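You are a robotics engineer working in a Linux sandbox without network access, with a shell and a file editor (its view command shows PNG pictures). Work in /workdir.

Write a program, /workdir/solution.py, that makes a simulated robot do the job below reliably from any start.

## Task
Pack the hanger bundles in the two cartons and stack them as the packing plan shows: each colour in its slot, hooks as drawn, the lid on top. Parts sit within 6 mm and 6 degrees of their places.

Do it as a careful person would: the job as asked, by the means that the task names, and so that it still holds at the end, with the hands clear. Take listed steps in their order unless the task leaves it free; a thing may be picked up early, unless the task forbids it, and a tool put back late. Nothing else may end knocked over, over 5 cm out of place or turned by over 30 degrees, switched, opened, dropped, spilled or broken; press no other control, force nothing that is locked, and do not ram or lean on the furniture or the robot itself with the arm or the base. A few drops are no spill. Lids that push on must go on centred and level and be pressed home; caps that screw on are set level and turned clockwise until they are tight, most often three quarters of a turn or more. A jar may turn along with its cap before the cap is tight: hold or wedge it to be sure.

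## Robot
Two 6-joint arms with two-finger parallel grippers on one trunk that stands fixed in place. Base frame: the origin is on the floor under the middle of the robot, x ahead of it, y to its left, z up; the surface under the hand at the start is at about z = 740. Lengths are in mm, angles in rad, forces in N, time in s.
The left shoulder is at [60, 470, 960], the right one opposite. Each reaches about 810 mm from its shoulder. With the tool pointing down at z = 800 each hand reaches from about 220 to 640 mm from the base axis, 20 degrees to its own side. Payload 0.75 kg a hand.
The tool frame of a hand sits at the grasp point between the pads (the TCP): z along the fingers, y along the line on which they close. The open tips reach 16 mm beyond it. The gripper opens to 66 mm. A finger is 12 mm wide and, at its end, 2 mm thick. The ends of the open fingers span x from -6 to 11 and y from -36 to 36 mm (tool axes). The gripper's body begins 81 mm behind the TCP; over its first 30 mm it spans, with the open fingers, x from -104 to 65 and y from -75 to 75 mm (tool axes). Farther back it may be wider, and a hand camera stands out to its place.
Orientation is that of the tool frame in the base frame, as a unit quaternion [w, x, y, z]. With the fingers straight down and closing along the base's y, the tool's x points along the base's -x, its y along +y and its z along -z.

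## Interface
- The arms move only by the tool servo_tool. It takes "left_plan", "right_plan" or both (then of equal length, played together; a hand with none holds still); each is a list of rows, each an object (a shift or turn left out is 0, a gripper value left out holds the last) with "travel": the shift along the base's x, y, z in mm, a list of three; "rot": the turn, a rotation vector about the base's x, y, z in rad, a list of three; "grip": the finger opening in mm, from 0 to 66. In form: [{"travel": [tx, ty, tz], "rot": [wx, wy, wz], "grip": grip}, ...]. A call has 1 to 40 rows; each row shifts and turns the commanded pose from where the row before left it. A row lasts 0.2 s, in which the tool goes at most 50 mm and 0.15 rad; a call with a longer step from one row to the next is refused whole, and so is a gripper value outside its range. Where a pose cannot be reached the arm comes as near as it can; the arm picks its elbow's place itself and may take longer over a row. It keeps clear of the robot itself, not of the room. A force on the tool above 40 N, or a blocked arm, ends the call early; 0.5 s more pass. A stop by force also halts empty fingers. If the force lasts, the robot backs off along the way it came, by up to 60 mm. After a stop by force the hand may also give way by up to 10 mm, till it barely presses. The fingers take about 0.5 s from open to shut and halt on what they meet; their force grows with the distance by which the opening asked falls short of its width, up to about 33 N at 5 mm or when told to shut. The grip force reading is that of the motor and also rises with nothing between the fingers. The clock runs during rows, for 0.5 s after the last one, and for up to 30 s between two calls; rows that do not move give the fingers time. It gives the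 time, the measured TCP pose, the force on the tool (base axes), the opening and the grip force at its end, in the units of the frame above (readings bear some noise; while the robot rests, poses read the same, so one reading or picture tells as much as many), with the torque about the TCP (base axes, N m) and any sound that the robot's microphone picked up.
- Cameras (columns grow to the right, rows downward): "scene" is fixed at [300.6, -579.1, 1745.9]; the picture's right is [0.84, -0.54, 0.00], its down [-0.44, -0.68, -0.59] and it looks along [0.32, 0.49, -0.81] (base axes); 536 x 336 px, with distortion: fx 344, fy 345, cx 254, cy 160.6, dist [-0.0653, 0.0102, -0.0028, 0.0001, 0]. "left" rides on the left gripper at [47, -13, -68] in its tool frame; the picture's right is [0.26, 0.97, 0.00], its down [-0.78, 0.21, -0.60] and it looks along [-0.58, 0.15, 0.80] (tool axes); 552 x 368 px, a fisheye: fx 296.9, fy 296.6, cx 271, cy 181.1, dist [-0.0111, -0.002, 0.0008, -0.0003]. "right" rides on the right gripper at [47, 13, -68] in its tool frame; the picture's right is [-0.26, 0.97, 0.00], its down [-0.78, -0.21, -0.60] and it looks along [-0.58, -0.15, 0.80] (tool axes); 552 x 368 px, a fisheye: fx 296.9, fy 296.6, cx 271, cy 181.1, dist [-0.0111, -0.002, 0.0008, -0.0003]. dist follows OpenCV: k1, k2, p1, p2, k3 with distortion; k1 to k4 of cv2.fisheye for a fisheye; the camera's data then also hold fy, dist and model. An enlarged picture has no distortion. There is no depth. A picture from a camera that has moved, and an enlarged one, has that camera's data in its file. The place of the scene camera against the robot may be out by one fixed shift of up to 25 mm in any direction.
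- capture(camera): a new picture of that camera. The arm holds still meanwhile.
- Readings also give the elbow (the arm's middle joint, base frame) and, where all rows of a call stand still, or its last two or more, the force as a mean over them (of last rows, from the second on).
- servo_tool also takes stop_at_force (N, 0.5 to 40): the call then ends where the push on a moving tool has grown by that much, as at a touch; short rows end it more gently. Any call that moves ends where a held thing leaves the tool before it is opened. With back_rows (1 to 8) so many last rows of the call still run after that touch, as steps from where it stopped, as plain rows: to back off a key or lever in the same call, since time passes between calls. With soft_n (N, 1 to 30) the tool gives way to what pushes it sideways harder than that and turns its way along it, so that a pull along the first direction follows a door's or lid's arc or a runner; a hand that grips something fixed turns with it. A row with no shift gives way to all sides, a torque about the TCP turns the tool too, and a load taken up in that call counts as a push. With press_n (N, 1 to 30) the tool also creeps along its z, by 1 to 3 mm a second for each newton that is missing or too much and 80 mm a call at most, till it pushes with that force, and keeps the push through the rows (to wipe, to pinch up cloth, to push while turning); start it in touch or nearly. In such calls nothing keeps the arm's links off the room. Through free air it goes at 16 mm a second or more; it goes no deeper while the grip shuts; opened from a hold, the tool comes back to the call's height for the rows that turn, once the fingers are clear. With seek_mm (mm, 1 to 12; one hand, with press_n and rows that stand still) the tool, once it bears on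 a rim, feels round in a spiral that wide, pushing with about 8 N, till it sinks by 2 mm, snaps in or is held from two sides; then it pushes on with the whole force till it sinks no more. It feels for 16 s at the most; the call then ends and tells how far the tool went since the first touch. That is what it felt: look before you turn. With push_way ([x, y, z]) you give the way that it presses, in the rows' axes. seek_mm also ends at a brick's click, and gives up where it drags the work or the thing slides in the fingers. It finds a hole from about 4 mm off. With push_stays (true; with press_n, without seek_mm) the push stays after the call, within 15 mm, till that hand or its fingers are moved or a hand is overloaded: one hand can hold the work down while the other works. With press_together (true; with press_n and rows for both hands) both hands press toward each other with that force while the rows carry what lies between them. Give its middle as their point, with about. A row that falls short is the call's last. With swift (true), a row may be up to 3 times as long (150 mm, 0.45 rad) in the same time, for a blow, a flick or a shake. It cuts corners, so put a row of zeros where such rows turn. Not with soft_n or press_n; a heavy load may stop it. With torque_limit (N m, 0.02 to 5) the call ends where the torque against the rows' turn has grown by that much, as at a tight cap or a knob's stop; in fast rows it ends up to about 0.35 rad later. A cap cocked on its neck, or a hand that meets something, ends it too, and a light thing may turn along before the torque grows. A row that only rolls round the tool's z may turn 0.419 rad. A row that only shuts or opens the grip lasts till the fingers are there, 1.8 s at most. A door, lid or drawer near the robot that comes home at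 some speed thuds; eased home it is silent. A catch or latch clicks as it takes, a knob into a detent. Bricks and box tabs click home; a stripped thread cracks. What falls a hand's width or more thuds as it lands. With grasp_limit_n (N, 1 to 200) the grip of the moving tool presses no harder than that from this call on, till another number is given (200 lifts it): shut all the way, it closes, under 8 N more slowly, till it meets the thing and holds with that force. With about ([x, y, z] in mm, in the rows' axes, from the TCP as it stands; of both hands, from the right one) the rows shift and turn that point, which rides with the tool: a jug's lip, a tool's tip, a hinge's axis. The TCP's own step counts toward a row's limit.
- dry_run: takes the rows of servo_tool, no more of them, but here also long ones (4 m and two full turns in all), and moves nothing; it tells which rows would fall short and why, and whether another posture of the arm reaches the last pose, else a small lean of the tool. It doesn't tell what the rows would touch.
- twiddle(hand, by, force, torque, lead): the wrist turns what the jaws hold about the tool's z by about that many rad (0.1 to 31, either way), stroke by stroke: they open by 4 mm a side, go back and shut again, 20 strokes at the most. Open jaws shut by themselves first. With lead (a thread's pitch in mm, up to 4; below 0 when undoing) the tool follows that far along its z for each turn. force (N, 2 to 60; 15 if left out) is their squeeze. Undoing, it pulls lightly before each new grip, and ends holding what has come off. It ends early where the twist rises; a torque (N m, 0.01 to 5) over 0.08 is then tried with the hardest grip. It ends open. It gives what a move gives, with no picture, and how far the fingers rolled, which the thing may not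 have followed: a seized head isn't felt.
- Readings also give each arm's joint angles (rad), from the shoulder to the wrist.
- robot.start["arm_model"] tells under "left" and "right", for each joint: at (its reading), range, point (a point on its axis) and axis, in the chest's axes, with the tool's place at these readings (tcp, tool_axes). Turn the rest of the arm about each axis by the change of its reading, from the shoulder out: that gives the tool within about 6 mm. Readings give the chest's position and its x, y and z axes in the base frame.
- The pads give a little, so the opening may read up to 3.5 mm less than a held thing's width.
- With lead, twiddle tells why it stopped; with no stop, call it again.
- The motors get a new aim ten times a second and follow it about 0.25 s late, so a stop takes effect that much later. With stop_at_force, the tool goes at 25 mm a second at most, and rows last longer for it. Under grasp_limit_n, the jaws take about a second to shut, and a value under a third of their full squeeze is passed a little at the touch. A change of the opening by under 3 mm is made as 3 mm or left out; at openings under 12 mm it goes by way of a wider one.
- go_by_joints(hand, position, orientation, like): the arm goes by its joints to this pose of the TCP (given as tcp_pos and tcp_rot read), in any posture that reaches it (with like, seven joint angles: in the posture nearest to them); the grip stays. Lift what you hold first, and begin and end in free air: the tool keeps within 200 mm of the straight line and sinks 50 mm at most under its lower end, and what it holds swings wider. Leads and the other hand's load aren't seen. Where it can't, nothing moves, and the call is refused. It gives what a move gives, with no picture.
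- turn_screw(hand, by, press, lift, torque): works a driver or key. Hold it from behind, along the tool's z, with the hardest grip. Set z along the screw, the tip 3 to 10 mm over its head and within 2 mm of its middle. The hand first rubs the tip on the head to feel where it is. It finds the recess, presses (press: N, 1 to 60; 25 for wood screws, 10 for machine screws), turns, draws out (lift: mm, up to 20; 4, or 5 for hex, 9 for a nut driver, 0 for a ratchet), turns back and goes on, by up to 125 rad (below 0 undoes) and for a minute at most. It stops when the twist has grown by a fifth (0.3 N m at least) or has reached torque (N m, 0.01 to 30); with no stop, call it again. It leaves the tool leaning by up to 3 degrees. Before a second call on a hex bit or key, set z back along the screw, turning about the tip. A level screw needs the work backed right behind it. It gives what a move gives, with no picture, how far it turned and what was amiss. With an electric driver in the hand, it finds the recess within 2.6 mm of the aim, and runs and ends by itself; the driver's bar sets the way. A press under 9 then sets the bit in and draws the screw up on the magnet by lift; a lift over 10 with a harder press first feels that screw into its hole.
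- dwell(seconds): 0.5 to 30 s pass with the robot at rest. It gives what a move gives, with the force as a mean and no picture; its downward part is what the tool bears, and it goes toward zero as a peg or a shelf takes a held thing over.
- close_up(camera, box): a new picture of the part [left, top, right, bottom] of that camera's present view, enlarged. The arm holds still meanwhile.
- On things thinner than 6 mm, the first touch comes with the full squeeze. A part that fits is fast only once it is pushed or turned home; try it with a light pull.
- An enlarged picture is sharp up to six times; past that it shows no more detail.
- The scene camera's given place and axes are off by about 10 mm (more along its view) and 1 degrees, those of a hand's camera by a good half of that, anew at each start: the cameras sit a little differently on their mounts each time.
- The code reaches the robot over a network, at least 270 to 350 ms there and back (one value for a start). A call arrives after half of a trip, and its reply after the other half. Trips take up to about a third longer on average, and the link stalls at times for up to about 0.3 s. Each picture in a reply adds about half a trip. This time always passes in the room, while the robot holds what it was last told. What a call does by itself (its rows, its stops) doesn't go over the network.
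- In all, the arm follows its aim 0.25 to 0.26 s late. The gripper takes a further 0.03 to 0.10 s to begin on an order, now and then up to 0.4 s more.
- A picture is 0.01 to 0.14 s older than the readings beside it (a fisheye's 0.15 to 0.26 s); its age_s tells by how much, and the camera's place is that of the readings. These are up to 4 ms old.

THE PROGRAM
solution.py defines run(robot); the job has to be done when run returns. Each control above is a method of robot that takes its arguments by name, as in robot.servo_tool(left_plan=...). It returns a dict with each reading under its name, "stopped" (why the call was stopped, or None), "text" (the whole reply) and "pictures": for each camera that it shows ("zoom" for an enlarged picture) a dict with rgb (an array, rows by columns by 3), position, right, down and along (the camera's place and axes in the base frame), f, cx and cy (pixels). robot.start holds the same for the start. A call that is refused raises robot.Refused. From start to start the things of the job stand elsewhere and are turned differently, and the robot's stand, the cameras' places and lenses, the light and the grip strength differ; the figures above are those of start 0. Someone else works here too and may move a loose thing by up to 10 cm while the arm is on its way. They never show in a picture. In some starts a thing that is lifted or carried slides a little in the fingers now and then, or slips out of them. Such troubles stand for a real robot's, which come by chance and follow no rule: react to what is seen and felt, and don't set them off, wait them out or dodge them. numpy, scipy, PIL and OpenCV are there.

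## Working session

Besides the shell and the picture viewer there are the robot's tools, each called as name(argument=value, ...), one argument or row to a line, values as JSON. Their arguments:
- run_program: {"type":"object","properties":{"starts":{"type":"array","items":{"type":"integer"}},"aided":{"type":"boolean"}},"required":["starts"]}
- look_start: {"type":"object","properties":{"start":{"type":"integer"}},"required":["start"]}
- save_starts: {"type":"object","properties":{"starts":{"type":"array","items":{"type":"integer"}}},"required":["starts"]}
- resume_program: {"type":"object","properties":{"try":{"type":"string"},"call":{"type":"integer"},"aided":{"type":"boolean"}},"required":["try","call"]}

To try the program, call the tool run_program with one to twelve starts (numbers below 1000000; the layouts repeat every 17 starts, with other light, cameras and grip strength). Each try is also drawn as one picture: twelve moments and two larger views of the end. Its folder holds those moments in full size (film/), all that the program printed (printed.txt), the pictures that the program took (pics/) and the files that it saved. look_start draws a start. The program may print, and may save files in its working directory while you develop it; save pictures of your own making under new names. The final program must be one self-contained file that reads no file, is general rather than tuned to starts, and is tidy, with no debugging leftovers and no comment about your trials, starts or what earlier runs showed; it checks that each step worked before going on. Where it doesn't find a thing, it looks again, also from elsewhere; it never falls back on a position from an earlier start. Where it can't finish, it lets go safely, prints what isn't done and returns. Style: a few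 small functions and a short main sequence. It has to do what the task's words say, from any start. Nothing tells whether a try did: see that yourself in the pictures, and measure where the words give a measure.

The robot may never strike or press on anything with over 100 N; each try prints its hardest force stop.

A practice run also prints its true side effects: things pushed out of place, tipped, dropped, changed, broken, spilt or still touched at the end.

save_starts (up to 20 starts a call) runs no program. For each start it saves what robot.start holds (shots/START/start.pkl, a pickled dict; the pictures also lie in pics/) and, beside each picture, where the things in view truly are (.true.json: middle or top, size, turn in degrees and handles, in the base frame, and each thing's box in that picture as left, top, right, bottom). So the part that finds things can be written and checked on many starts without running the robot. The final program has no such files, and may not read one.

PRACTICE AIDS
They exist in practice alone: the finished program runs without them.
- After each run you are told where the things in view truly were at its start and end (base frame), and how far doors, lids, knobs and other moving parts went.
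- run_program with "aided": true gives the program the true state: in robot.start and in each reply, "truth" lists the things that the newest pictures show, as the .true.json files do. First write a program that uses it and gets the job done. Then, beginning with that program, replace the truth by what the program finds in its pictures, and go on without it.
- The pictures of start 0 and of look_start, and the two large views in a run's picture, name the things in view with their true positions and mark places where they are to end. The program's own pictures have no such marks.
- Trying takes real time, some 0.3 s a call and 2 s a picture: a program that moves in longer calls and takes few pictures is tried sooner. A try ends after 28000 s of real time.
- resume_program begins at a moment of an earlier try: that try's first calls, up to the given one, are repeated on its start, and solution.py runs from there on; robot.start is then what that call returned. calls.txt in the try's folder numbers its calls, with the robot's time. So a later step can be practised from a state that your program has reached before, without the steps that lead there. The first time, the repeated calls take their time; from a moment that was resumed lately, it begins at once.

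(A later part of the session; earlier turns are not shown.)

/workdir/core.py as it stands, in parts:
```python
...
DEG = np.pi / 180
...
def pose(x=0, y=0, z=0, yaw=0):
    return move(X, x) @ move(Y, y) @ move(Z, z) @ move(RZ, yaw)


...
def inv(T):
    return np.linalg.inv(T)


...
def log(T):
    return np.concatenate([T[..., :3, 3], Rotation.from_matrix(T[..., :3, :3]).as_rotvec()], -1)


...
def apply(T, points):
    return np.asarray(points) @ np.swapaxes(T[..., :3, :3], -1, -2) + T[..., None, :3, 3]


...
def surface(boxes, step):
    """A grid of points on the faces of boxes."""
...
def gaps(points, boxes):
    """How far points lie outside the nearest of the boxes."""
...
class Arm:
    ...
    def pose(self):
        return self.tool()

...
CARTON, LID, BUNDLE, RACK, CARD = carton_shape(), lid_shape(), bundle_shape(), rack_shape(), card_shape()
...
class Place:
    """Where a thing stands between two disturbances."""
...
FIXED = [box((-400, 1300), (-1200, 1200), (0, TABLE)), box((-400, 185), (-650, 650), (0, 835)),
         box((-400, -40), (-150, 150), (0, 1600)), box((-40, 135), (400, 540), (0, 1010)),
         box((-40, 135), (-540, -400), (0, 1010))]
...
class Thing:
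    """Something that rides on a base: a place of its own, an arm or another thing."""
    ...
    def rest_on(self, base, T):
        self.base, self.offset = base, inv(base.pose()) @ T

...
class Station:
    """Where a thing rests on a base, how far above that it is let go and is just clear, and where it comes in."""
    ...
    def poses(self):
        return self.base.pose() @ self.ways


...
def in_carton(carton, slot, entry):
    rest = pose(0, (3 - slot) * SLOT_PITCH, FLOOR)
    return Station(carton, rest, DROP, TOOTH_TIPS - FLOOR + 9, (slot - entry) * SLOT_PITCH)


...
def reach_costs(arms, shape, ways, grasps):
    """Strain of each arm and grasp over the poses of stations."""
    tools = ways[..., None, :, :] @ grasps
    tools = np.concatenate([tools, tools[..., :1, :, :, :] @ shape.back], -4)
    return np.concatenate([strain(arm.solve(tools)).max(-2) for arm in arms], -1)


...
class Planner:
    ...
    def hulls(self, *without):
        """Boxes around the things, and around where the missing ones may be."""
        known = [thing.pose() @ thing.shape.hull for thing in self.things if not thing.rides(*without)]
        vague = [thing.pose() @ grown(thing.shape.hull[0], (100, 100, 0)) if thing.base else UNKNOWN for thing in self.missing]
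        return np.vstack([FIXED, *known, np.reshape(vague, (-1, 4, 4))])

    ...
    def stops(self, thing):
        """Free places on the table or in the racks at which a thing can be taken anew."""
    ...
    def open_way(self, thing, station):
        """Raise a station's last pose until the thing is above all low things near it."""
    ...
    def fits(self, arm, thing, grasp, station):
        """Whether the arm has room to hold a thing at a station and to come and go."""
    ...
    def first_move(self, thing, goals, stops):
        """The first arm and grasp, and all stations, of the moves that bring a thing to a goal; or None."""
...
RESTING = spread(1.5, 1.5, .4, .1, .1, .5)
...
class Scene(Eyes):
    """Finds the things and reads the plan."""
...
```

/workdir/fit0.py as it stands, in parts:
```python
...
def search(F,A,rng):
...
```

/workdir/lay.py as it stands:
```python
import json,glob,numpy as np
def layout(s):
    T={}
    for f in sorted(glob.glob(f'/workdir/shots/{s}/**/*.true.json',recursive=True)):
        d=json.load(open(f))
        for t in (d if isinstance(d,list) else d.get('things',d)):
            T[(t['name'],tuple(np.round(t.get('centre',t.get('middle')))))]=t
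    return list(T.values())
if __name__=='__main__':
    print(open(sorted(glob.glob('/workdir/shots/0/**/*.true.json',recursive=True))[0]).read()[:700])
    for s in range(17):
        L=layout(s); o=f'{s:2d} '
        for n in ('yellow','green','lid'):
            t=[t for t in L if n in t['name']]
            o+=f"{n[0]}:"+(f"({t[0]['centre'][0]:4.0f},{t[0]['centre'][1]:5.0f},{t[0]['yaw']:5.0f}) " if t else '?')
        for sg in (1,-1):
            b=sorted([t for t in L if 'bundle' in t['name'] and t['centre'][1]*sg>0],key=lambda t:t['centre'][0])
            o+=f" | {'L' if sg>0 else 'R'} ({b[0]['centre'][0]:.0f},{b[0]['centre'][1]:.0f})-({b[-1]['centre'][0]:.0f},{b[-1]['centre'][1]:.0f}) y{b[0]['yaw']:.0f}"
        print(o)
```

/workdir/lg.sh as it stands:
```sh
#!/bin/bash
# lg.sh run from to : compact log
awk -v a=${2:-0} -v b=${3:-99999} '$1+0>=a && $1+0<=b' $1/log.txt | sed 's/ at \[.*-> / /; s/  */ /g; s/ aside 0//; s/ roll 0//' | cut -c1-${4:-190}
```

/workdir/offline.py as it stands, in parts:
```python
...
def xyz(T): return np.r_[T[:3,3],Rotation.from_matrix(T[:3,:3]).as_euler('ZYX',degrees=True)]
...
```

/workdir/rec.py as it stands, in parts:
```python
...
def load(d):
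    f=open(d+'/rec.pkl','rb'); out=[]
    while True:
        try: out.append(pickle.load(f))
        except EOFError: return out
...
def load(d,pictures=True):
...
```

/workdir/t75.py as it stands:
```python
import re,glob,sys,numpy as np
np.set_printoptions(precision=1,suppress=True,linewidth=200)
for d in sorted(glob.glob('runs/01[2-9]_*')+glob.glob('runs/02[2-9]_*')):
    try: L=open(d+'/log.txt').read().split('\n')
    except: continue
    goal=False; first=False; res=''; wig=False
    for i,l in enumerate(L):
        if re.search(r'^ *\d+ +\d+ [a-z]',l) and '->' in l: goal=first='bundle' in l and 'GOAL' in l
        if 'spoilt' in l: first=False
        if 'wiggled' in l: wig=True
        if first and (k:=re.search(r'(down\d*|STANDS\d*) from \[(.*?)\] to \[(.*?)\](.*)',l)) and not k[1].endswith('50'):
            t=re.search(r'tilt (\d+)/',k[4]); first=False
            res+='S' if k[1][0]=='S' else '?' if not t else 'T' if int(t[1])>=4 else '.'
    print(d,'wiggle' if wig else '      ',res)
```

View /workdir/runs/025_start60/film.png

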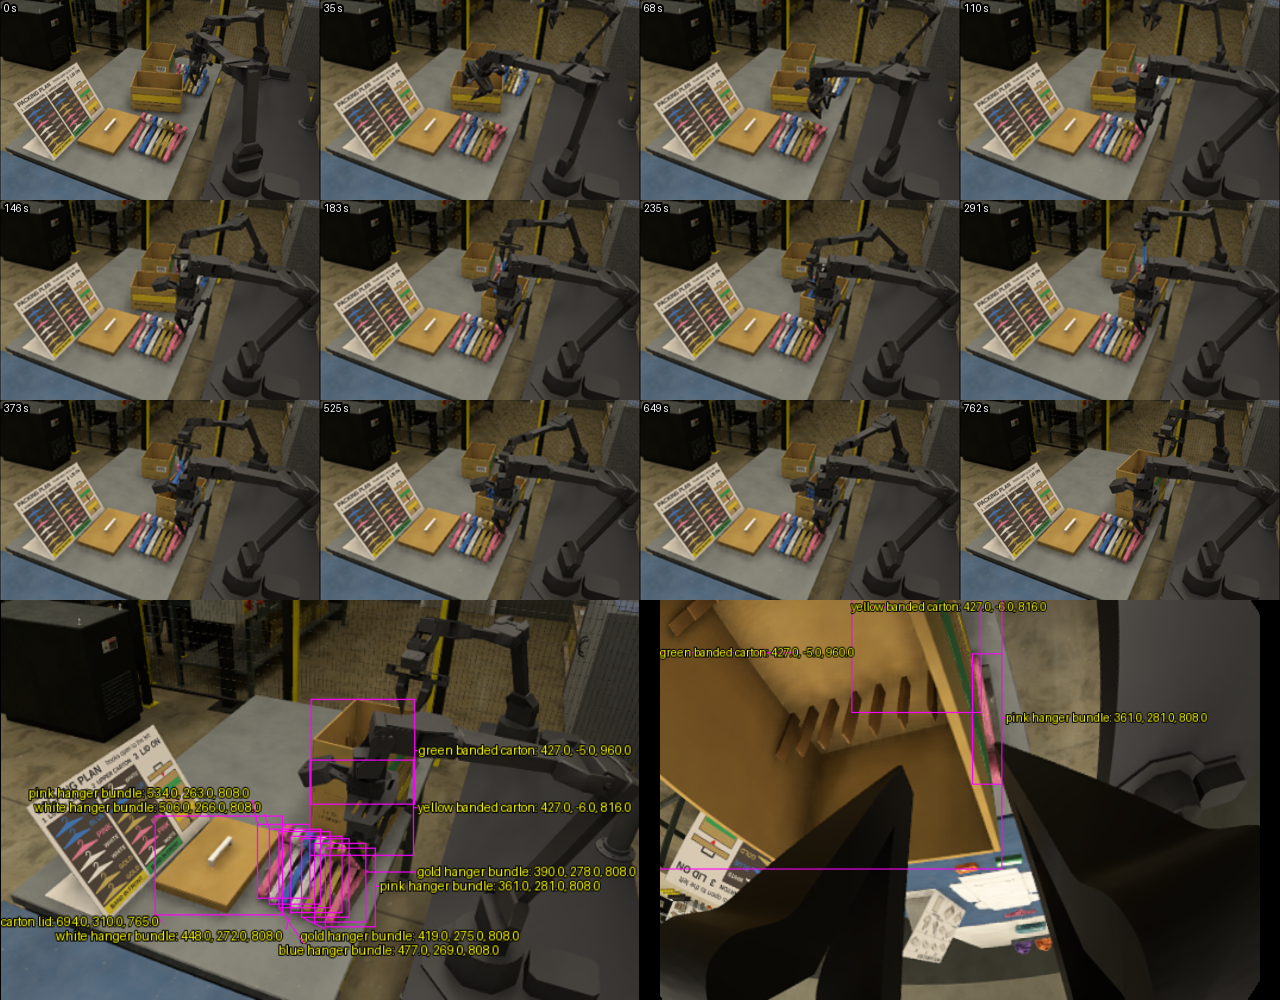

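```bash
cd /workdir && export OMP_NUM_THREADS=1 && cat > t83.py <<'E'
import re,glob,numpy as np,sys
np.set_printoptions(precision=1,suppress=True,linewidth=190)
for pat in sys.argv[1:]:
    W=[];D=[]
    for f in sorted(glob.glob(pat+'/log.txt')):
        w=[];d=[];last=False
        for l in open(f):
            if m:=re.search(r'wiggled\S* to \[(.*?)\]',l): w.append(list(map(float,m[1].split()))); last=True
            elif last and (m:=re.search(r'(down|STANDS)19 .* to \[(.*?)\]',l)): d.append(list(map(float,m[2].split()))); last=False
        w=np.array(w);d=np.array(d);print(f[5:17],len(w),'wiggled mean',w.mean(0)[:3],'sd',w.std(0)[:3],'| down mean',d.mean(0)[:3],'sd',d.std(0)[:3]); W+=list(w);D+=list(d)
    W=np.array(W);D=np.array(D); print('ALL rms',np.sqrt((W**2).mean(0)),np.sqrt((D**2).mean(0)))
E
python3 t83.py 'runs/023_*' 'runs/025_*'; cat rec.py | head -60; cat offline.py | head -80
```

```text
023_start51/ 15 wiggled mean [-0.1 -0.3  0.5] sd [0.5 0.8 1.6] | down mean [-0.2 -0.1  0.4] sd [0.8 0.5 1.3]
023_start52/ 24 wiggled mean [-0.1  0.   0.7] sd [1.1 1.1 2.6] | down mean [-0.1 -0.   0.6] sd [1.2 1.7 2.8]
023_start53/ 19 wiggled mean [-0.1 -0.3  0.7] sd [1.4 0.6 1.7] | down mean [ 0.4  0.1 -0.6] sd [0.9 0.8 1.5]
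023_start54/ 17 wiggled mean [-0.3 -0.4  0.8] sd [1.6 0.9 1.8] | down mean [0.2 0.1 0. ] sd [0.9 0.5 1.1]
023_start55/ 18 wiggled mean [0.  0.2 0.4] sd [1.1 1.2 2.8] | down mean [-0.2  0.2  1.1] sd [1.4 1.2 3.6]
023_start56/ 20 wiggled mean [-0.7  0.2  1.1] sd [1.2 1.2 2.5] | down mean [-0.5  0.5  1.3] sd [1.4 1.9 4. ]
023_start64/ 17 wiggled mean [ 0.  -0.2 -0.5] sd [0.9 0.6 1.7] | down mean [ 0.2 -0.2  0.2] sd [0.6 0.5 1.2]
023_start75/ 19 wiggled mean [-0.8  0.2  0.9] sd [1.  0.5 2. ] | down mean [ 0.  -0.2  0.5] sd [1.  0.4 3.3]
ALL rms [1.2 1.  2.3 0.2 0.3 0.2] [1.1 1.2 2.8 0.2 0.3 0.2]
025_start57/ 20 wiggled mean [ 1.  -0.8 -1.7] sd [1.4 1.3 2.5] | down mean [-0.7  0.3  1.6] sd [0.9 0.8 2. ]
025_start59/ 19 wiggled mean [-0.4 -0.2 -0.7] sd [1.2 1.1 2.4] | down mean [ 0.2 -0.2  1.2] sd [0.7 0.4 1.7]
025_start60/ 13 wiggled mean [ 0.9 -1.3 -3.2] sd [1.4 1.3 2.3] | down mean [-1.  -0.1  2.4] sd [1.2 0.8 2.2]
025_start61/ 17 wiggled mean [ 0.2 -0.3 -0.8] sd [1.7 1.7 2.2] | down mean [ 0. -0.  1.] sd [1.3 0.7 1.2]
025_start62/ 17 wiggled mean [-0.2  0.8 -0.2] sd [0.9 1.2 2.5] | down mean [0.1 0.  0.5] sd [0.6 0.5 1.8]
025_start63/ 15 wiggled mean [ 0.4 -0.4 -1.1] sd [1.7 1.  1.4] | down mean [-0.1  0.3  1.2] sd [1.  0.8 1.3]
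025_start65/ 15 wiggled mean [ 0.  -0.6 -0.1] sd [1.2 1.1 3.4] | down mean [-0.3 -0.1 -0.1] sd [1.  0.6 2.1]
025_start66/ 17 wiggled mean [-0.6  0.   0.4] sd [1.5 0.6 2.2] | down mean [-0.1 -0.8  1.3] sd [1.  2.  2.5]
ALL rms [1.5 1.4 2.8 0.3 0.3 0.2] [1.1 1.  2.3 0.2 0.3 0.2]
"""dev only: record / replay the robot"""
import pickle,copy,glob,numpy as np,cv2,time
def strip(r):
    r=dict(r); r['pictures']={k:{a:b for a,b in v.items() if a!='rgb'} for k,v in r.get('pictures',{}).items()}; r.pop('text',None); return r
class Recorder:
    def __init__(s,robot):
        s.r=robot; s.start=robot.start; s.Refused=robot.Refused; s.f=open('rec.pkl','wb'); s.n=0; s.last=robot.start; s.clock=0; s.put('start',{},robot.start)
    def put(s,name,kw,r):
        x=strip(r)
        if r.get('stopped') or 'sound' in r.get('text','').lower() or 'heard' in r.get('text','').lower(): x['text']=r.get('text')
        pickle.dump((s.n,name,kw,x),s.f); s.f.flush()
    def note(s,*a): pickle.dump((s.n,'note',a,None),s.f); s.f.flush()
    def __getattr__(s,name):
        def call(**kw):
            s.n+=1
            r=getattr(s.r,name)(**kw); s.put(name,kw,r); s.last=r; s.clock=r.get('clock',s.clock); return r
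        return call
def load(d):
    f=open(d+'/rec.pkl','rb'); out=[]
    while True:
        try: out.append(pickle.load(f))
        except EOFError: return out
def fill(d,n,r):
    r=dict(r); r['pictures']={k:dict(v,rgb=cv2.imread(f'{d}/pics/{n:03d}_{k}.png')[...,::-1].copy()) for k,v in r['pictures'].items()}; return r
def load(d,pictures=True):
    f=open(d+'/rec.pkl','rb'); out=[]
    while True:
        try: out.append(pickle.load(f))
        except Exception: break
    files=[p for p in sorted(glob.glob(d+'/pics/*.png'),key=lambda p:int(p.split('/')[-1].split('_')[0])) if '/000_' not in p]
    for n,name,kw,r in out:
        for k,v in (r or {}).get('pictures',{}).items():
            v['file']=f'{d}/pics/000_{k}.png' if name=='start' else files.pop(0)
            assert v['file'].endswith(k+'.png'),(v['file'],k)
    return out
def pic(v): return dict(v,rgb=cv2.imread(v['file'])[...,::-1].copy())
from core import *
import pickle,sys,time
from lay import layout
def tpose(t): return pose(t['centre'][0],t['centre'][1],t['centre'][2]-t['size'][2]/2,t['yaw']*DEG)
def xyz(T): return np.r_[T[:3,3],Rotation.from_matrix(T[:3,:3]).as_euler('ZYX',degrees=True)]
np.set_printoptions(precision=1,suppress=True,linewidth=190)
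class N: rows=calls=moves=0; thick=0
def follow(s,path,speed=42,grip=None,rest=0): N.rows+=len(s.paced(np.vstack([s.q,path]),speed)); N.calls+=1; s.q=np.array(path[-1])
def grip(s,w): N.calls+=2; s.width=w or N.thick
Arm.follow=follow; Arm.grip=grip
class Off(Scene):
    def measure(s,*a): pass
    def explore(s): pass
    def confirm(s,*a): pass
    def take_stock(s):
        L=s.L; J=lambda T:T@pose(*RANDOM.normal(0,s.jit,2),0,RANDOM.normal(0,s.jit/200))
        g=lambda n:tpose([t for t in L if n in t['name']][0]); s.missing=[]; s.marks=[]
        for t,n in zip(s.cartons+[s.lid],('yellow','green','lid')): t.base=Place(J(g(n)),RESTING); t.name=n
        s.card.base=Place(pose(*g('lid')[:3,3])@pose(140,20,0,-np.pi/2),RESTING)
        for sg,rack in zip((1,-1),s.racks):
            b=sorted([t for t in L if 'bundle' in t['name'] and t['centre'][1]*sg>0],key=lambda t:t['centre'][0])
            c=np.array([t['centre'] for t in b]); idx=[0,1,2,3,4,5,6] if len(b)==7 else [0,2,3,4,5,6] if norm(c[1]-c[0])>40 else [0,1,2,3,4,6]
            k=np.polyfit(np.array(idx)-3,c[:,:2],1); rack.base=Place(J(pose(*k[1],740,np.arctan2(k[0,1],k[0,0])-np.pi/2)),RESTING)
            for i in range(7)[::-1 if '-r' in sys.argv else 1]:
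                t=b[idx.index(i)] if i in idx else dict(name='white hanger bundle',yaw=-90); c=t['name'].split()[0]
                s.stock.append(Thing(c+f" {'LR'[sg<0]}{i}",BUNDLE,rack,RACK_SLOTS[i]@move(RZ,np.pi*(t['yaw']>0)),c))
        corners=surface(s.hulls()[len(FIXED):],400)[:,:2]; s.table=np.array([corners.min(0),corners.max(0)])
        return [['blue','blue','pink','white','white','gold','gold'],['white','blue','gold','gold','pink','pink','white']]
    def first_move(s,thing,goals,stops):
        t=time.time(); found=Scene.first_move(s,thing,goals,stops)
        if not found: return print('   no way',thing.name)
        arm,g,sts=found; st=sts[1]; w=st.poses(); N.thick=thing.shape.thick; N.moves+=1
        if V>1 or V and thing.shape is not BUNDLE: print(f"   {thing.name}: {arm.name} tilt {np.degrees(np.arccos(-g[2,2])):.0f} roll {np.arcsin(g[2,1])/DEG:.0f} at {g[:2,3].round()} -> {'GOAL' if st in goals else 'stop'} {xyz(w[0])[:4].round()} aside {st.aside:.0f} up {sts[0].ways[2][2,3]:.0f},{w[2][2,3]-w[0][2,3]:.0f} ({time.time()-t:.1f}s)")
        return arm,g,sts
class P(Packer):
    def steady(s,*a): return True
    def release(s,*a): N.thick=0; Packer.release(s,*a)
V=sys.argv.count('-v'); Off.jit=sum(float(a[2:]) for a in sys.argv if a[:2]=='-j')
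if __name__=='__main__':
  for k in [int(a) for a in sys.argv[1:] if a[0]!='-'] or range(17):
    class R: start=pickle.load(open(f'shots/{k}/start.pkl','rb'))
    s=Off(R); s.L=layout(k); t=time.time(); N.rows=N.calls=N.moves=0
    try: do_job(s,P(s),[0]*4); print(k,f'ok {time.time()-t:.0f}s rows {N.rows} calls {N.calls} moves {N.moves}',flush=True)
    except Trouble as e: print(k,'FAILED',e,flush=True)
```

```bash
cd /workdir && export OMP_NUM_THREADS=1 && python3 t75.py 'runs/023_*'; python3 t75.py 'runs/025_*'; cat > t84.py <<'E'
from offline import *
import rec
d=sys.argv[1]; n=int(sys.argv[2]); R=rec.load(d)
v=[x for x in R if x[1]=='note' and x[2][0]=='view' and x[0]<=n][-1][2]
class Rb: start=pickle.load(open('shots/9/start.pkl','rb'))
s=Scene(Rb); s.stock=[]; s.missing=[]; s.marks=[]
SH={'lower':CARTON,'upper':CARTON,'lid':LID,'packing':CARD,'rack':RACK}
for name,T in v[8]:
    t=Thing(name,SH.get(name.split()[0],BUNDLE),Place(T,RESTING)); s.stock.append(t); print(name,xyz(T)[:4])
corners=surface(s.hulls()[len(FIXED):],400)[:,:2]; s.table=np.array([corners.min(0),corners.max(0)])
if __name__=='__main__':
  arm=s.arms[0]
  for t in s.stock:
    if t.shape is BUNDLE and t.pose()[1,3]>150:
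        st=s.open_way(t,Station(t)); print(t.name,xyz(t.pose())[:4],'up',st.ways[2][2,3],'gap',gaps(apply(t.pose(),BUNDLE.points),s.hulls(t)[5:7]).min(), 'cost',reach_costs([arm],BUNDLE,st.poses()[None],BUNDLE.grasps).round(1), ''.join(str(int(s.fits(arm,t,g,st))) for g in BUNDLE.grasps))
E
python3 t84.py runs/025_start60 390
```

```text
runs/012_start17        
runs/012_start18        
runs/012_start19        
runs/012_start20        
runs/013_start4        
runs/014_start21        
runs/014_start22        
runs/014_start23        
runs/014_start25        
runs/014_start26        
runs/014_start27        
runs/014_start28        
runs/014_start29        
runs/015_start17        
runs/015_start18        
runs/015_start19        
runs/015_start20        
runs/016_start30        S......S......
runs/016_start31        ......S......S
runs/016_start32        .S?...........
runs/016_start33        ....S
runs/017_start34        S.S...?....S....
runs/017_start35        .S............
runs/017_start36        
runs/017_start37        TS
runs/018_start12        .S.?......
runs/018_start23        ..........
runs/018_start36        ...S.S....
runs/018_start37        
runs/019_start12        ......S..........
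runs/019_start37        S..?....TS..S..
runs/019_start38        T
runs/019_start39        ....?......S..
runs/019_start40        T.S.......S...
runs/019_start41        ..?....
runs/019_start42        ..?............
runs/019_start43        ..S
runs/022_start44 wiggle ..............
runs/022_start45 wiggle .S...........S...
runs/022_start46 wiggle S.TS...?S...T.S...
runs/022_start47 wiggle .T.......
runs/022_start48 wiggle ..........S....
runs/022_start49 wiggle ..?.........S.
runs/022_start50 wiggle ..S.....S.ST.S...
runs/022_start58 wiggle T..?...............S.....
runs/023_start51 wiggle ....?..........
runs/023_start52 wiggle .S..?...........
runs/023_start53 wiggle .T?...........
runs/023_start54 wiggle T..?...........
runs/023_start55 wiggle ..S...........
runs/023_start56 wiggle .ST...........
runs/023_start64 wiggle .....?..........
runs/023_start75 wiggle ..?......S....
runs/024_start46 wiggle S..TT.....??..T.
runs/024_start50 wiggle ...
runs/024_start54 wiggle ....?.....
runs/024_start56 wiggle .........
runs/025_start57 wiggle .T...?..........
runs/025_start59 wiggle ..?...........
runs/025_start60 wiggle TT...?..
runs/025_start61 wiggle .....?..........
runs/025_start62 wiggle ..?............
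runs/025_start63 wiggle .....?.........
runs/025_start65 wiggle ....?..........
runs/025_start66 wiggle ..?.......S....
runs/012_start17        
runs/012_start18        
runs/012_start19        
runs/012_start20        
runs/013_start4        
runs/014_start21        
runs/014_start22        
runs/014_start23        
runs/014_start25        
runs/014_start26        
runs/014_start27        
runs/014_start28        
runs/014_start29        
runs/015_start17        
runs/015_start18        
runs/015_start19        
runs/015_start20        
runs/016_start30        S......S......
runs/016_start31        ......S......S
runs/016_start32        .S?...........
runs/016_start33        ....S
runs/017_start34        S.S...?....S....
runs/017_start35        .S............
runs/017_start36        
runs/017_start37        TS
runs/018_start12        .S.?......
runs/018_start23        ..........
runs/018_start36        ...S.S....
runs/018_start37        
runs/019_start12        ......S..........
runs/019_start37        S..?....TS..S..
runs/019_start38        T
runs/019_start39        ....?......S..
runs/019_start40        T.S.......S...
runs/019_start41        ..?....
runs/019_start42        ..?............
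runs/019_start43        ..S
runs/022_start44 wiggle ..............
runs/022_start45 wiggle .S...........S...
runs/022_start46 wiggle S.TS...?S...T.S...
runs/022_start47 wiggle .T.......
runs/022_start48 wiggle ..........S....
runs/022_start49 wiggle ..?.........S.
runs/022_start50 wiggle ..S.....S.ST.S...
runs/022_start58 wiggle T..?...............S.....
runs/023_start51 wiggle ....?..........
runs/023_start52 wiggle .S..?...........
runs/023_start53 wiggle .T?...........
runs/023_start54 wiggle T..?...........
runs/023_start55 wiggle ..S...........
runs/023_start56 wiggle .ST...........
runs/023_start64 wiggle .....?..........
runs/023_start75 wiggle ..?......S....
runs/024_start46 wiggle S..TT.....??..T.
runs/024_start50 wiggle ...
runs/024_start54 wiggle ....?.....
runs/024_start56 wiggle .........
runs/025_start57 wiggle .T...?..........
runs/025_start59 wiggle ..?...........
runs/025_start60 wiggle TT...?..
runs/025_start61 wiggle .....?..........
runs/025_start62 wiggle ..?............
runs/025_start63 wiggle .....?.........
runs/025_start65 wiggle ....?..........
runs/025_start66 wiggle ..?.......S....
upper carton [424.   -8.4 883.4 -94.2]
lower carton [423.1  -9.2 740.1 -94.6]
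lid [690.9 306.9 739.6  89.6]
packing plan [814.9 373.9 741.8 -91.5]
rack [444.7 268.5 739.7  84.3]
rack [ 449.3 -303.7  740.    87.9]
pink bundle [531.3 260.  743.6 -95.7]
white bundle [502.4 262.8 743.6  84.3]
blue bundle [473.5 265.7 743.7 -95.7]
white bundle [444.7 268.5 743.7 -95.7]
gold bundle [415.8 271.4 743.7 -95.7]
gold bundle [387.  274.2 743.7  84.3]
pink bundle [358.1 277.1 743.7 -95.7]
pink bundle [447.4 -11.2 753.  -94.6]
white bundle [423.1  -9.2 753.1 -94.6]
blue bundle [496.1 -15.1 753.  -94.6]
gold bundle [374.4  -5.3 753.1 -94.6]
gold bundle [350.1  -3.3 753.1 -94.6]
white bundle [398.8  -7.3 753.1 -94.6]
blue bundle [471.7 -13.1 753.  -94.6]
pink bundle [531.3 260.  743.6 -95.7] up 144.0 gap 7.851074 cost [[0.1 0.  0.  0.  0.  0.  0.  0.  0.1 0.4 1.6 inf inf inf inf inf]] 1111111111100000
white bundle [502.4 262.8 743.6  84.3] up 144.0 gap 8.384018 cost [[0.  0.  0.  0.4 0.9 1.6 2.2 inf 0.  0.  0.  0.  0.  0.  0.  0. ]] 1110000011111111
blue bundle [473.5 265.7 743.7 -95.7] up 144.0 gap 8.916977 cost [[0.  0.  0.  0.  0.  0.  0.  0.  0.  0.  0.  0.1 0.3 0.5 0.9 1.2]] 1111111111100000
white bundle [444.7 268.5 743.7 -95.7] up 144.0 gap 9.449936 cost [[0.  0.  0.  0.  0.  0.  0.  0.  0.  0.  0.  0.  0.1 0.3 0.6 0.9]] 1111111111100000
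gold bundle [415.8 271.4 743.7 -95.7] up 144.0 gap 9.982895 cost [[0.  0.  0.  0.  0.  0.  0.  0.  0.  0.  0.  0.  0.  0.2 0.4 0.7]] 1111111111100000
gold bundle [387.  274.2 743.7  84.3] up 144.0 gap 10.515854 cost [[0.  0.  0.  0.  0.  0.1 0.3 0.6 0.  0.  0.  0.  0.  0.  0.  0. ]] 1110000011111111
pink bundle [358.1 277.1 743.7 -95.7] up 144.0 gap 11.048798 cost [[0.  0.  0.  0.  0.  0.  0.  0.  0.  0.  0.  0.  0.  0.1 0.3 0.6]] 1111111111100000
```

```bash
cd /workdir && export OMP_NUM_THREADS=1 && cat > t85.py <<'E'
import io,contextlib
with contextlib.redirect_stdout(io.StringIO()): from t84 import *
up=s.stock[0]; arm=s.arms[0]
for t in s.stock[13:]: t.rest_on(s.stock[1],t.pose())
for t in s.stock[6:13]: t.rest_on(s.stock[4],t.pose())
for t in (s.stock[7],s.stock[9]):
  print(t.name,xyz(t.pose()))
  for slot in (0,6):
    goals=[in_carton(up,slot,e) for e in (range(7) if slot==0 else range(6,-1,-1))]
    for g in goals:
        s.open_way(t,g); w=g.poses(); print(slot,xyz(w[0])[:4],xyz(w[2])[:3],reach_costs([arm],BUNDLE,w[None],BUNDLE.grasps).round(1),''.join(str(int(s.fits(arm,t,gr,g))) for gr in BUNDLE.grasps))
    f=s.first_move(t,goals,s.stops(t)); print(f and (f[0].name,[xyz(x.poses()[0])[:4] for x in f[2]]))
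E
python3 t85.py runs/025_start60 390
```

```text
white bundle [502.4 262.8 743.6  84.3   0.    0. ]
0 [497.1 -13.8 934.4 -94.2] [ 497.1  -13.8 1054.4] [[inf inf inf inf inf inf inf inf inf inf inf inf inf inf inf inf]] 1111111111100000
0 [497.1 -13.8 934.4 -94.2] [ 472.8  -12.1 1054.4] [[inf inf inf inf inf inf inf inf inf inf inf inf inf inf inf inf]] 1111111111100000
0 [497.1 -13.8 934.4 -94.2] [ 448.5  -10.3 1054.4] [[inf inf inf inf inf inf inf inf inf inf inf inf inf inf inf inf]] 1111111111100000
0 [497.1 -13.8 934.4 -94.2] [ 424.1   -8.5 1054.4] [[inf inf inf inf inf inf inf inf inf inf inf inf inf inf inf inf]] 1111111111100000
0 [497.1 -13.8 934.4 -94.2] [ 399.8   -6.7 1054.5] [[inf inf inf inf inf inf inf inf inf inf inf inf inf inf inf inf]] 1111111111100000
0 [497.1 -13.8 934.4 -94.2] [ 375.4   -5.  1054.5] [[inf inf inf inf inf inf inf inf inf inf inf inf inf inf inf inf]] 1111111111100000
0 [497.1 -13.8 934.4 -94.2] [ 351.1   -3.2 1054.5] [[inf inf inf inf inf inf inf inf inf inf inf inf inf inf inf inf]] 1111111111100000
None
6 [351.1  -3.1 934.5 -94.2] [ 351.1   -3.2 1054.5] [[inf inf inf inf inf 0.3 0.  0.  inf inf inf inf inf inf inf inf]] 1111111111111000
6 [351.1  -3.1 934.5 -94.2] [ 375.4   -5.  1054.5] [[inf inf inf inf inf 1.5 0.3 0.  inf inf inf inf inf inf inf inf]] 1111111111111000
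6 [351.1  -3.1 934.5 -94.2] [ 399.8   -6.7 1054.5] [[inf inf inf inf inf inf 1.6 0.3 inf inf inf inf inf inf inf inf]] 1111111111111000
6 [351.1  -3.1 934.5 -94.2] [ 424.1   -8.5 1054.4] [[inf inf inf inf inf inf inf 1.8 inf inf inf inf inf inf inf inf]] 1111111111111000
6 [351.1  -3.1 934.5 -94.2] [ 448.5  -10.3 1054.4] [[inf inf inf inf inf inf inf inf inf inf inf inf inf inf inf inf]] 1111111011111000
6 [351.1  -3.1 934.5 -94.2] [ 472.8  -12.1 1054.4] [[inf inf inf inf inf inf inf inf inf inf inf inf inf inf inf inf]] 1111111011111000
6 [351.1  -3.1 934.5 -94.2] [ 497.1  -13.8 1054.4] [[inf inf inf inf inf inf inf inf inf inf inf inf inf inf inf inf]] 1111111011111000
('left', [array([502.4, 262.8, 743.6,  84.3]), array([502.4, 262.8, 747.6, -95.7]), array([351.1,  -3.1, 934.5, -94.2])])
white bundle [444.7 268.5 743.7 -95.7  -0.   -0. ]
0 [497.1 -13.8 934.4 -94.2] [ 497.1  -13.8 1054.4] [[inf inf inf inf inf inf inf inf inf inf inf inf inf inf inf inf]] 1111111111100000
0 [497.1 -13.8 934.4 -94.2] [ 472.8  -12.1 1054.4] [[inf inf inf inf inf inf inf inf inf inf inf inf inf inf inf inf]] 1111111111100000
0 [497.1 -13.8 934.4 -94.2] [ 448.5  -10.3 1054.4] [[inf inf inf inf inf inf inf inf inf inf inf inf inf inf inf inf]] 1111111111100000
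0 [497.1 -13.8 934.4 -94.2] [ 424.1   -8.5 1054.4] [[inf inf inf inf inf inf inf inf inf inf inf inf inf inf inf inf]] 1111111111100000
0 [497.1 -13.8 934.4 -94.2] [ 399.8   -6.7 1054.5] [[inf inf inf inf inf inf inf inf inf inf inf inf inf inf inf inf]] 1111111111100000
0 [497.1 -13.8 934.4 -94.2] [ 375.4   -5.  1054.5] [[inf inf inf inf inf inf inf inf inf inf inf inf inf inf inf inf]] 1111111111100000
0 [497.1 -13.8 934.4 -94.2] [ 351.1   -3.2 1054.5] [[inf inf inf inf inf inf inf inf inf inf inf inf inf inf inf inf]] 1111111111100000
None
6 [351.1  -3.1 934.5 -94.2] [ 351.1   -3.2 1054.5] [[inf inf inf inf inf 0.3 0.  0.  inf inf inf inf inf inf inf inf]] 1111111111111000
6 [351.1  -3.1 934.5 -94.2] [ 375.4   -5.  1054.5] [[inf inf inf inf inf 1.5 0.3 0.  inf inf inf inf inf inf inf inf]] 1111111111111000
6 [351.1  -3.1 934.5 -94.2] [ 399.8   -6.7 1054.5] [[inf inf inf inf inf inf 1.6 0.3 inf inf inf inf inf inf inf inf]] 1111111111111000
6 [351.1  -3.1 934.5 -94.2] [ 424.1   -8.5 1054.4] [[inf inf inf inf inf inf inf 1.8 inf inf inf inf inf inf inf inf]] 1111111111111000
6 [351.1  -3.1 934.5 -94.2] [ 448.5  -10.3 1054.4] [[inf inf inf inf inf inf inf inf inf inf inf inf inf inf inf inf]] 1111111011111000
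6 [351.1  -3.1 934.5 -94.2] [ 472.8  -12.1 1054.4] [[inf inf inf inf inf inf inf inf inf inf inf inf inf inf inf inf]] 1111111011111000
6 [351.1  -3.1 934.5 -94.2] [ 497.1  -13.8 1054.4] [[inf inf inf inf inf inf inf inf inf inf inf inf inf inf inf inf]] 1111111011111000
('left', [array([444.7, 268.5, 743.7, -95.7]), array([351.1,  -3.1, 934.5, -94.2])])
```

```bash
cd /workdir && ./lg.sh runs/025_start60 54 56 200 | grep carton;  ./lg.sh runs/025_start60 166 352 150 | grep -E 'lower moved|GOAL|wiggled|down19|!!' | cut -c1-140
```

```text
 54 138 lower carton: right tilt 18 GOAL [404. -17. 740. -90.]
166 370 !! SLID 91/95 64/85 89/95 !50/38p-12(w13.6) err [-1.9 3.9 1.7] yaw -2.0 tilt 5/0.2 low 786/791
166 370 !! NOT IN
174 388 lower moved [-3.5 6.5 0.2 -0.1 0.1 -1.5] err [0.5 1.6 -0.2] yaw 0.4 tilt 0/0.1 low 740/740
180 407 wiggled() to [2.2 -2.0 -2.0 -0.4 -0.6 0.2] f [-7.7, -6.2, -4.6] err [-1.3 2.0 0.5] yaw -0.8 tilt 1/0.7 low 797/797
181 409 down19 from [2.2 2.2 2.8] to [-2.8 1.5 4.7 0.4 0.5 -0.1] w 13.6 f [18.0, 14.3, -0.6] err [-0.7 2.3 0.7] yaw -0.6 tilt 2/0.7 low 795/
183 409 lower moved [-0.6 2.9 -0.4 0.1 -0.1 -0.7] err [0.2 1.2 0.2] yaw 0.1 tilt 0/0.0 low 740/740
188 415 blue bundle: right tilt 28 GOAL [471. -13. 791. -94.] aside -49
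198 431 lower moved [0.1 0.7 0.2 0.0 0.0 -0.3] err [-0.0 1.4 0.0] yaw 0.5 tilt 0/0.0 low 740/740
204 447 wiggled() to [1.2 0.3 -2.5 -0.1 -0.0 0.0] f [1.1, 0.4, -0.7] err [-0.0 0.4 1.0] yaw 0.4 tilt 1/0.1 low 798/797
205 448 down19 from [1.2 0.4 2.5] to [-0.7 -0.7 2.4 -0.1 -0.0 0.1] w 13.6 f [2.4, 1.9, 1.8] err [-0.0 0.3 1.1] yaw 0.4 tilt 0/0.1 low 794/79
207 448 lower moved [-0.1 0.1 0.1 0.0 0.0 0.0] err [0.0 1.3 -0.1] yaw 0.4 tilt 0/0.0 low 740/740
212 455 pink bundle: right tilt 28 GOAL [448. -11. 791. -94.] aside -24
219 466 !! SLID !93/91(w13.6) err [0.6 0.8 0.3] yaw -0.4 tilt 0/0.5 low 886/886
227 483 lower moved [-0.3 0.1 -0.2 0.0 -0.1 0.1] err [0.5 1.4 0.1] yaw 0.3 tilt 0/0.1 low 740/740
234 499 wiggled() to [-0.9 -3.7 -0.1 0.1 -0.1 0.3] f [2.7, 2.4, 0.3] err [-0.0 1.8 0.6] yaw -1.0 tilt 2/0.2 low 797/800
235 500 down19 from [0.9 4.1 0.2] to [-1.2 -1.4 2.1 -0.2 0.2 -0.1] w 13.6 f [-1.1, 0.2, 0.8] err [-0.2 1.0 0.5] yaw -0.6 tilt 1/0.2 low 791/
237 500 lower moved [-0.2 0.4 0.0 -0.0 0.1 -0.1] err [0.6 0.8 0.1] yaw 0.4 tilt 0/0.0 low 740/740
242 506 white bundle: right tilt 28 GOAL [424. -9. 791. -94.]
252 521 lower moved [1.3 -0.8 -0.3 0.0 -0.0 -0.1] err [-0.8 1.6 0.4] yaw 0.5 tilt 0/0.0 low 740/740
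257 535 wiggled() to [0.9 1.1 -3.0 -0.1 -0.0 -0.0] f [2.1, 2.1, 0.4] err [-0.7 0.5 -0.1] yaw 0.5 tilt 0/0.2 low 796/797
258 536 down19 from [0.9 1.1 3.0] to [-0.7 0.4 1.6 -0.0 0.2 -0.1] w 13.3 f [1.5, 0.5, 0.0] err [-0.2 0.2 0.3] yaw 0.6 tilt 1/0.1 low 791/792
260 536 lower moved [-0.3 0.7 0.6 -0.0 0.1 0.1] err [-0.5 0.9 -0.2] yaw 0.3 tilt 0/0.0 low 740/740
265 542 white bundle: right tilt 20 GOAL [399. -8. 791. -94.]
275 557 lower moved [-0.1 0.1 -0.4 -0.0 -0.0 -0.2] err [-0.3 0.7 0.2] yaw 0.5 tilt 0/0.0 low 740/740
280 571 wiggled() to [0.4 -0.8 -2.5 -0.1 0.1 -0.1] f [0.0, 0.5, -1.2] unlisted?
281 573 down19 from [0.4 0.9 2.6] to [0.3 -0.3 1.0 -0.1 0.1 -0.1] w 13.3 f [1.9, 2.6, 1.4] unlisted?
282 573 !! SLID 89/88 92/92 95/97 !84/96(w13.3) unlisted?
282 573 !! NOT IN
288 585 lower moved [-0.8 -0.2 0.0 0.0 -0.0 0.1] err [0.6 1.0 0.1] yaw 0.4 tilt 0/0.0 low 740/740
293 598 wiggled() to [0.7 -1.2 -1.0 0.1 -0.1 0.2] f [1.0, 1.1, -0.3] unlisted?
294 599 down19 from [0.8 1.4 1.1] to [-1.4 -0.3 1.8 -0.0 0.1 -0.0] w 13.3 f [0.2, 1.5, 1.3] unlisted?
296 599 lower moved [-0.2 0.3 0.2 -0.0 0.0 0.1] err [0.8 0.6 -0.1] yaw 0.4 tilt 0/0.0 low 740/740
301 606 gold bundle: right tilt 20 GOAL [375. -5. 791. -94.]
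311 627 lower moved [0.8 -0.1 -0.2 0.0 -0.0 -0.0] err [-0.1 0.7 0.1] yaw 0.4 tilt 0/0.0 low 740/740
318 643 wiggled() to [2.4 -1.2 -3.2 -0.3 -0.1 -0.2] f [-0.6, 0.0, -0.8] err [0.4 0.4 -0.2] yaw -0.4 tilt 0/0.3 low 797/797
319 644 down19 from [2.4 1.4 3.3] to [-0.2 0.1 2.4 0.2 0.0 0.0] w 13.6 f [-2.4, -3.8, -1.1] err [-0.2 0.4 0.2] yaw 0.4 tilt 1/0.2 low 793/79
321 644 lower moved [0.4 -0.4 0.2 0.0 -0.0 -0.1] err [-0.6 1.1 -0.1] yaw 0.6 tilt 0/0.0 low 740/740
326 651 gold bundle: right tilt 20 GOAL [350. -5. 791. -94.]
337 667 lower moved [-0.3 0.5 -0.2 -0.0 -0.0 -0.0] err [-0.2 0.6 0.1] yaw 0.6 tilt 0/0.0 low 740/740
344 683 wiggled() to [-1.6 -2.0 -1.7 -0.0 -0.0 0.0] f [0.4, -0.2, -0.8] err [-0.6 1.3 0.3] yaw -0.4 tilt 1/0.1 low 798/798
345 684 down19 from [1.6 2.0 1.7] to [-2.7 -0.8 2.4 0.0 0.4 -0.0] w 13.6 f [0.0, 2.1, 1.4] err [-0.2 2.2 1.2] yaw -0.4 tilt 1/0.4 low 793/79
347 684 lower moved [-0.1 -0.8 0.4 0.0 0.0 -0.1] err [-0.2 1.5 -0.2] yaw 0.6 tilt 0/0.0 low 740/740
352 691 upper carton: right tilt 18 GOAL [423. -10. 883. -95.]
```

```bash
cd /workdir && cat > t86.py <<'E'
import re,glob,sys,numpy as np,rec
from core import *
np.set_printoptions(precision=1,suppress=True,linewidth=190)
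for pat in sys.argv[1:]:
  for d in sorted(glob.glob(pat)):
    R=rec.load(d); P=[]
    for n,name,a,r in R:
        if name=='note' and a[0]=='view' and a[1]=='over' and a[7] is not None and 'bundle' in a[8][a[7]][0]:
            T=dict(a[8]).get('lower carton')
            if T is not None: P.append(T)
    P=np.array(P); D=log(inv(P[0])@P); k=np.linspace(0,len(P)-1,7).astype(int)
    print(d[5:],P[0][:2,3],'dy',D[k,1],'dx',D[k[-1],0].round(1),'yaw',(D[k[-1],5]/DEG).round(1))
E
OMP_NUM_THREADS=1 python3 t86.py 'runs/023_*' 'runs/025_*'
```

```text
023_start51 [397.8  67.9] dy [-0.   1.2  1.5  0.8  1.1  1.5  1.1] dx -0.2 yaw -0.3
023_start52 [350.7 -64.4] dy [ 0.   0.7  0.2  0.4  0.6 -1.5 -2.6] dx 2.8 yaw 1.7
023_start53 [305.8  42.4] dy [ 0.  -2.3 -2.2 -3.4 -4.  -4.6 -4.4] dx 7.6 yaw 0.6
023_start54 [312.2  -2.1] dy [ 0.  -4.3 -4.7 -4.3 -5.2 -5.5 -6.3] dx 11.5 yaw 1.3
023_start55 [411.3  50.7] dy [-0.   0.6  0.8  0.6  0.2  0.5  0.7] dx 0.3 yaw -0.1
023_start56 [331.3 -88.7] dy [0.  0.3 0.3 0.4 0.1 0.5 0.4] dx 1.4 yaw 0.1
023_start64 [378.6   4.3] dy [ 0.   0.5  0.6  0.6 -1.2 -0.5 -1. ] dx -0.3 yaw -0.1
023_start75 [ 633.2 -228.5] dy [-0.  -0.  -0.5 -0.1 -1.2 -0.3 -0.8] dx -1.5 yaw -0.1
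025_start57 [400.2 100. ] dy [0.  3.3 4.7 4.6 5.6 5.4 5.7] dx -10.4 yaw -0.5
025_start59 [305.  -4.] dy [ 0.  -0.6 -0.2 -0.  -0.4 -0.8 -1.4] dx -0.1 yaw -0.6
025_start60 [405.  -17.5] dy [-0.   4.9  6.3 14.4 18.5 18.7 18.8] dx -7.5 yaw -4.2
025_start61 [344.1 113.2] dy [ 0.  -0.1  0.3  1.5  1.2  1.4  0.6] dx -0.5 yaw 0.2
025_start62 [347.3  44.4] dy [ 0.  -0.5  0.6 -0.2  2.   1.4  1.7] dx -1.2 yaw -0.3
025_start63 [329.4  62.6] dy [0.  0.1 0.6 0.7 1.  0.9 1.2] dx -1.9 yaw 0.3
025_start65 [367.6  29.7] dy [0.  1.  1.1 1.4 1.7 1.3 0.9] dx -0.7 yaw 0.2
025_start66 [309.3  -0.7] dy [ 0.  -0.6 -0.5 33.  30.7 30.3 30.6] dx 11.6 yaw 2.8
```

```bash
cd /workdir && cat > t87.py <<'E'
import json,glob,numpy as np
from collections import defaultdict
np.set_printoptions(precision=1,suppress=True,linewidth=190)
S=defaultdict(list)
for f in sorted(glob.glob('runs/024_*/log.txt')):
    k=-1
    for l in open(f):
        if ' after ' in l and 'calls' in l: k+=1
        if 'TRIAL' in l:
            t=json.loads(l.split('TRIAL')[1]); b=t['b']
            if not b or not t['a']: continue
            stand=b['tilt']>=2.5 or b['e'][2]>3 or t['d1'][2]>6
            S[t['name'],min(k+1,2)].append((stand,abs(t['cm'][1]),abs(t['cm'][0])))
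for k in sorted(S): a=np.array(S[k]); print(k,len(a),f'stand {a[:,0].mean():.2f} carton dy {a[:,1].mean():.1f} dx {a[:,2].mean():.1f}')
E
python3 t87.py; ./lg.sh runs/025_start57 368 440 170 | cut -c1-170
```

```text
('shift2', 0) 9 stand 0.22 carton dy 0.7 dx 0.5
('shift2', 1) 4 stand 0.25 carton dy 0.3 dx 0.2
('shift2', 2) 44 stand 0.39 carton dy 0.3 dx 0.5
('straight', 0) 10 stand 0.30 carton dy 0.6 dx 1.4
('straight', 1) 4 stand 0.25 carton dy 0.3 dx 0.3
('straight', 2) 45 stand 0.53 carton dy 0.3 dx 0.5
('wrist2.5', 0) 9 stand 0.44 carton dy 1.1 dx 1.1
('wrist2.5', 1) 4 stand 0.00 carton dy 0.2 dx 0.3
('wrist2.5', 2) 43 stand 0.21 carton dy 0.2 dx 0.3
('wrist4', 0) 9 stand 0.11 carton dy 1.2 dx 0.7
('wrist4', 1) 4 stand 0.00 carton dy 0.8 dx 0.3
('wrist4', 2) 44 stand 0.16 carton dy 0.2 dx 0.3
368 731 bottom |r -low 0.62/26 v[2.1] |s +low 1.00/209 v[0.9]
368 731 lower moved [1.2 -0.1 -0.1 -0.0 0.0 0.0] err [-1.6 0.4 0.0] yaw 0.4 tilt 0/0.0 low 740/740
373 738 after 2 calls err [-4.7 2.8 0.5] yaw -0.6 tilt 0/0.0 low 753/753
373 738 upper carton: right tilt 55 GOAL [406. 108. 883. -96.]
375 745 before |r +upp 0.84/151 v[1.1]
375 745 upper moved [-0.4 -0.1 0.6 0.0 0.0 0.1] err [1.3 1.2 0.0] yaw 0.3 tilt 0/0.0 low 740/740
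378 748 near |r +upp 0.63/75 v[2.0] |s +upp 0.95/219 v[0.9]
378 748 upper moved [0.4 -0.7 -0.0 0.0 0.0 -0.1] err [0.8 2.2 0.1] yaw 0.5 tilt 0/0.0 low 740/740
383 755 held |r v[12.1] |s +upp 0.94/221 v[2.4]
383 755 upper moved [3.0 0.9 -2.2 0.0 -1.1 -0.3] err [0.5 1.8 0.7] yaw 0.3 tilt 2/1.8 low 759/759
384 759 !!! ASIDE the right arm was stopped: stopped in row 5 (right hand): the force on the tool passed its limit at 40 N (the readings are from after the stop); the com
390 768 over |r v[12.1] |s +upp 0.97/282 v[1.6]
390 768 upper moved [1.0 11.6 0.7 4.2 -0.2 0.0] err [-0.8 2.2 0.0] yaw 0.5 tilt 4/3.3 low 753/753
397 778 down19 from [0.2 0.5 1.0] to [0.1 -1.9 -0.7 -0.2 -0.1 0.2] w 4.4 f [1.5, 0.7, 2.6] err [-1.1 2.6 0.7] yaw 0.4 tilt 0/0.2 low 740/739
401 781 after |r +upp 0.76/122 v[1.3] |s +upp 1.00/288 v[0.8]
401 781 upper moved [0.1 -0.8 -0.3 -0.1 -0.1 0.1] err [-0.7 1.6 0.3] yaw 0.4 tilt 0/0.1 low 740/739
401 781 !!! RECOVER the right arm was stopped: stopped in row 5 (right hand): the force on the tool passed its limit at 40 N (the readings are from after the stop); the c
401 781 upper carton: right tilt 45 GOAL [406. 108. 883. -96.]
403 785 before |r +upp 0.77/127 v[0.9]
403 785 upper moved [-0.0 -0.4 0.3 0.1 0.0 0.1] err [-0.7 2.1 0.1] yaw 0.3 tilt 0/0.1 low 740/740
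405 788 near |r +upp 0.65/70 v[1.1]
405 788 upper moved [0.2 0.4 0.2 -0.0 0.0 -0.0] err [-1.0 1.7 -0.1] yaw 0.3 tilt 0/0.1 low 740/740
411 794 held |r +upp 0.65/33 v[4.4] |s +upp 0.94/260 v[0.9]
411 794 upper moved [2.8 -0.1 -2.1 -0.3 -0.9 -0.1] err [-0.7 2.2 0.6] yaw -0.2 tilt 2/2.0 low 757/756
423 820 over |r +upp 0.72/36 v[4.4 2.1] |s +upp 0.84/173 +low 0.66/56 v[1.2 1.7] |l +upp 0.72/173 -low 0.53/127 v[1.0 1.7] |l +upp 0.66/139 -low 0.61/145 v[0.9 1.7] |l +u
423 820 upper moved [3.3 -8.1 1.0 -3.3 -0.3 -0.8] err [-1.7 2.5 0.1] yaw -0.0 tilt 3/3.5 low 900/899
423 820 lower moved [0.6 -0.4 -0.0 0.0 0.0 -0.1] err [-2.3 0.8 0.1] yaw 0.5 tilt 0/0.0 low 740/740
423 820 !!! ASIDE the lower carton is not seen where it should be err [-1.7 2.5 0.1] yaw -0.0 tilt 3/3.5 low 900/899
427 825 over |r +upp 0.84/43 v[4.3] |s +upp 0.68/182 v[1.0]
427 825 upper moved [-0.3 -1.7 0.7 -0.6 0.2 0.4] err [-1.6 3.1 -2.7] yaw 0.0 tilt 1/0.8 low 770/773
430 830 down19 from [0.4 0.8 0.4] to [-0.5 0.6 3.1 0.3 0.1 0.2] w 4.4 f [0.7, 1.4, 4.4] err [-1.2 1.9 -1.1] yaw 0.2 tilt 1/0.3 low 740/742
434 833 after |r +upp 0.78/129 v[1.3] |s +upp 0.90/240 v[0.8]
434 833 upper moved [-1.7 1.9 -0.3 -0.1 0.1 0.8] err [-0.9 1.0 0.3] yaw -0.4 tilt 0/0.1 low 740/739
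434 833 !!! RECOVER the lower carton is not seen where it should be widths [66.0, 26.4]
434 833 upper carton: left tilt 32 GOAL [405. 108. 883. -96.]
437 846 before |l +upp 0.87/77 v[1.2]
437 846 upper moved [-0.4 -0.2 0.2 0.1 -0.1 -0.1] err [-0.4 1.3 0.0] yaw -0.3 tilt 0/0.0 low 740/740
439 849 near |l +upp 0.65/44 v[1.4]
439 849 upper moved [0.0 -0.3 -0.1 -0.0 0.0 -0.0] err [-0.5 1.6 0.1] yaw -0.3 tilt 0/0.0 low 740/740
```

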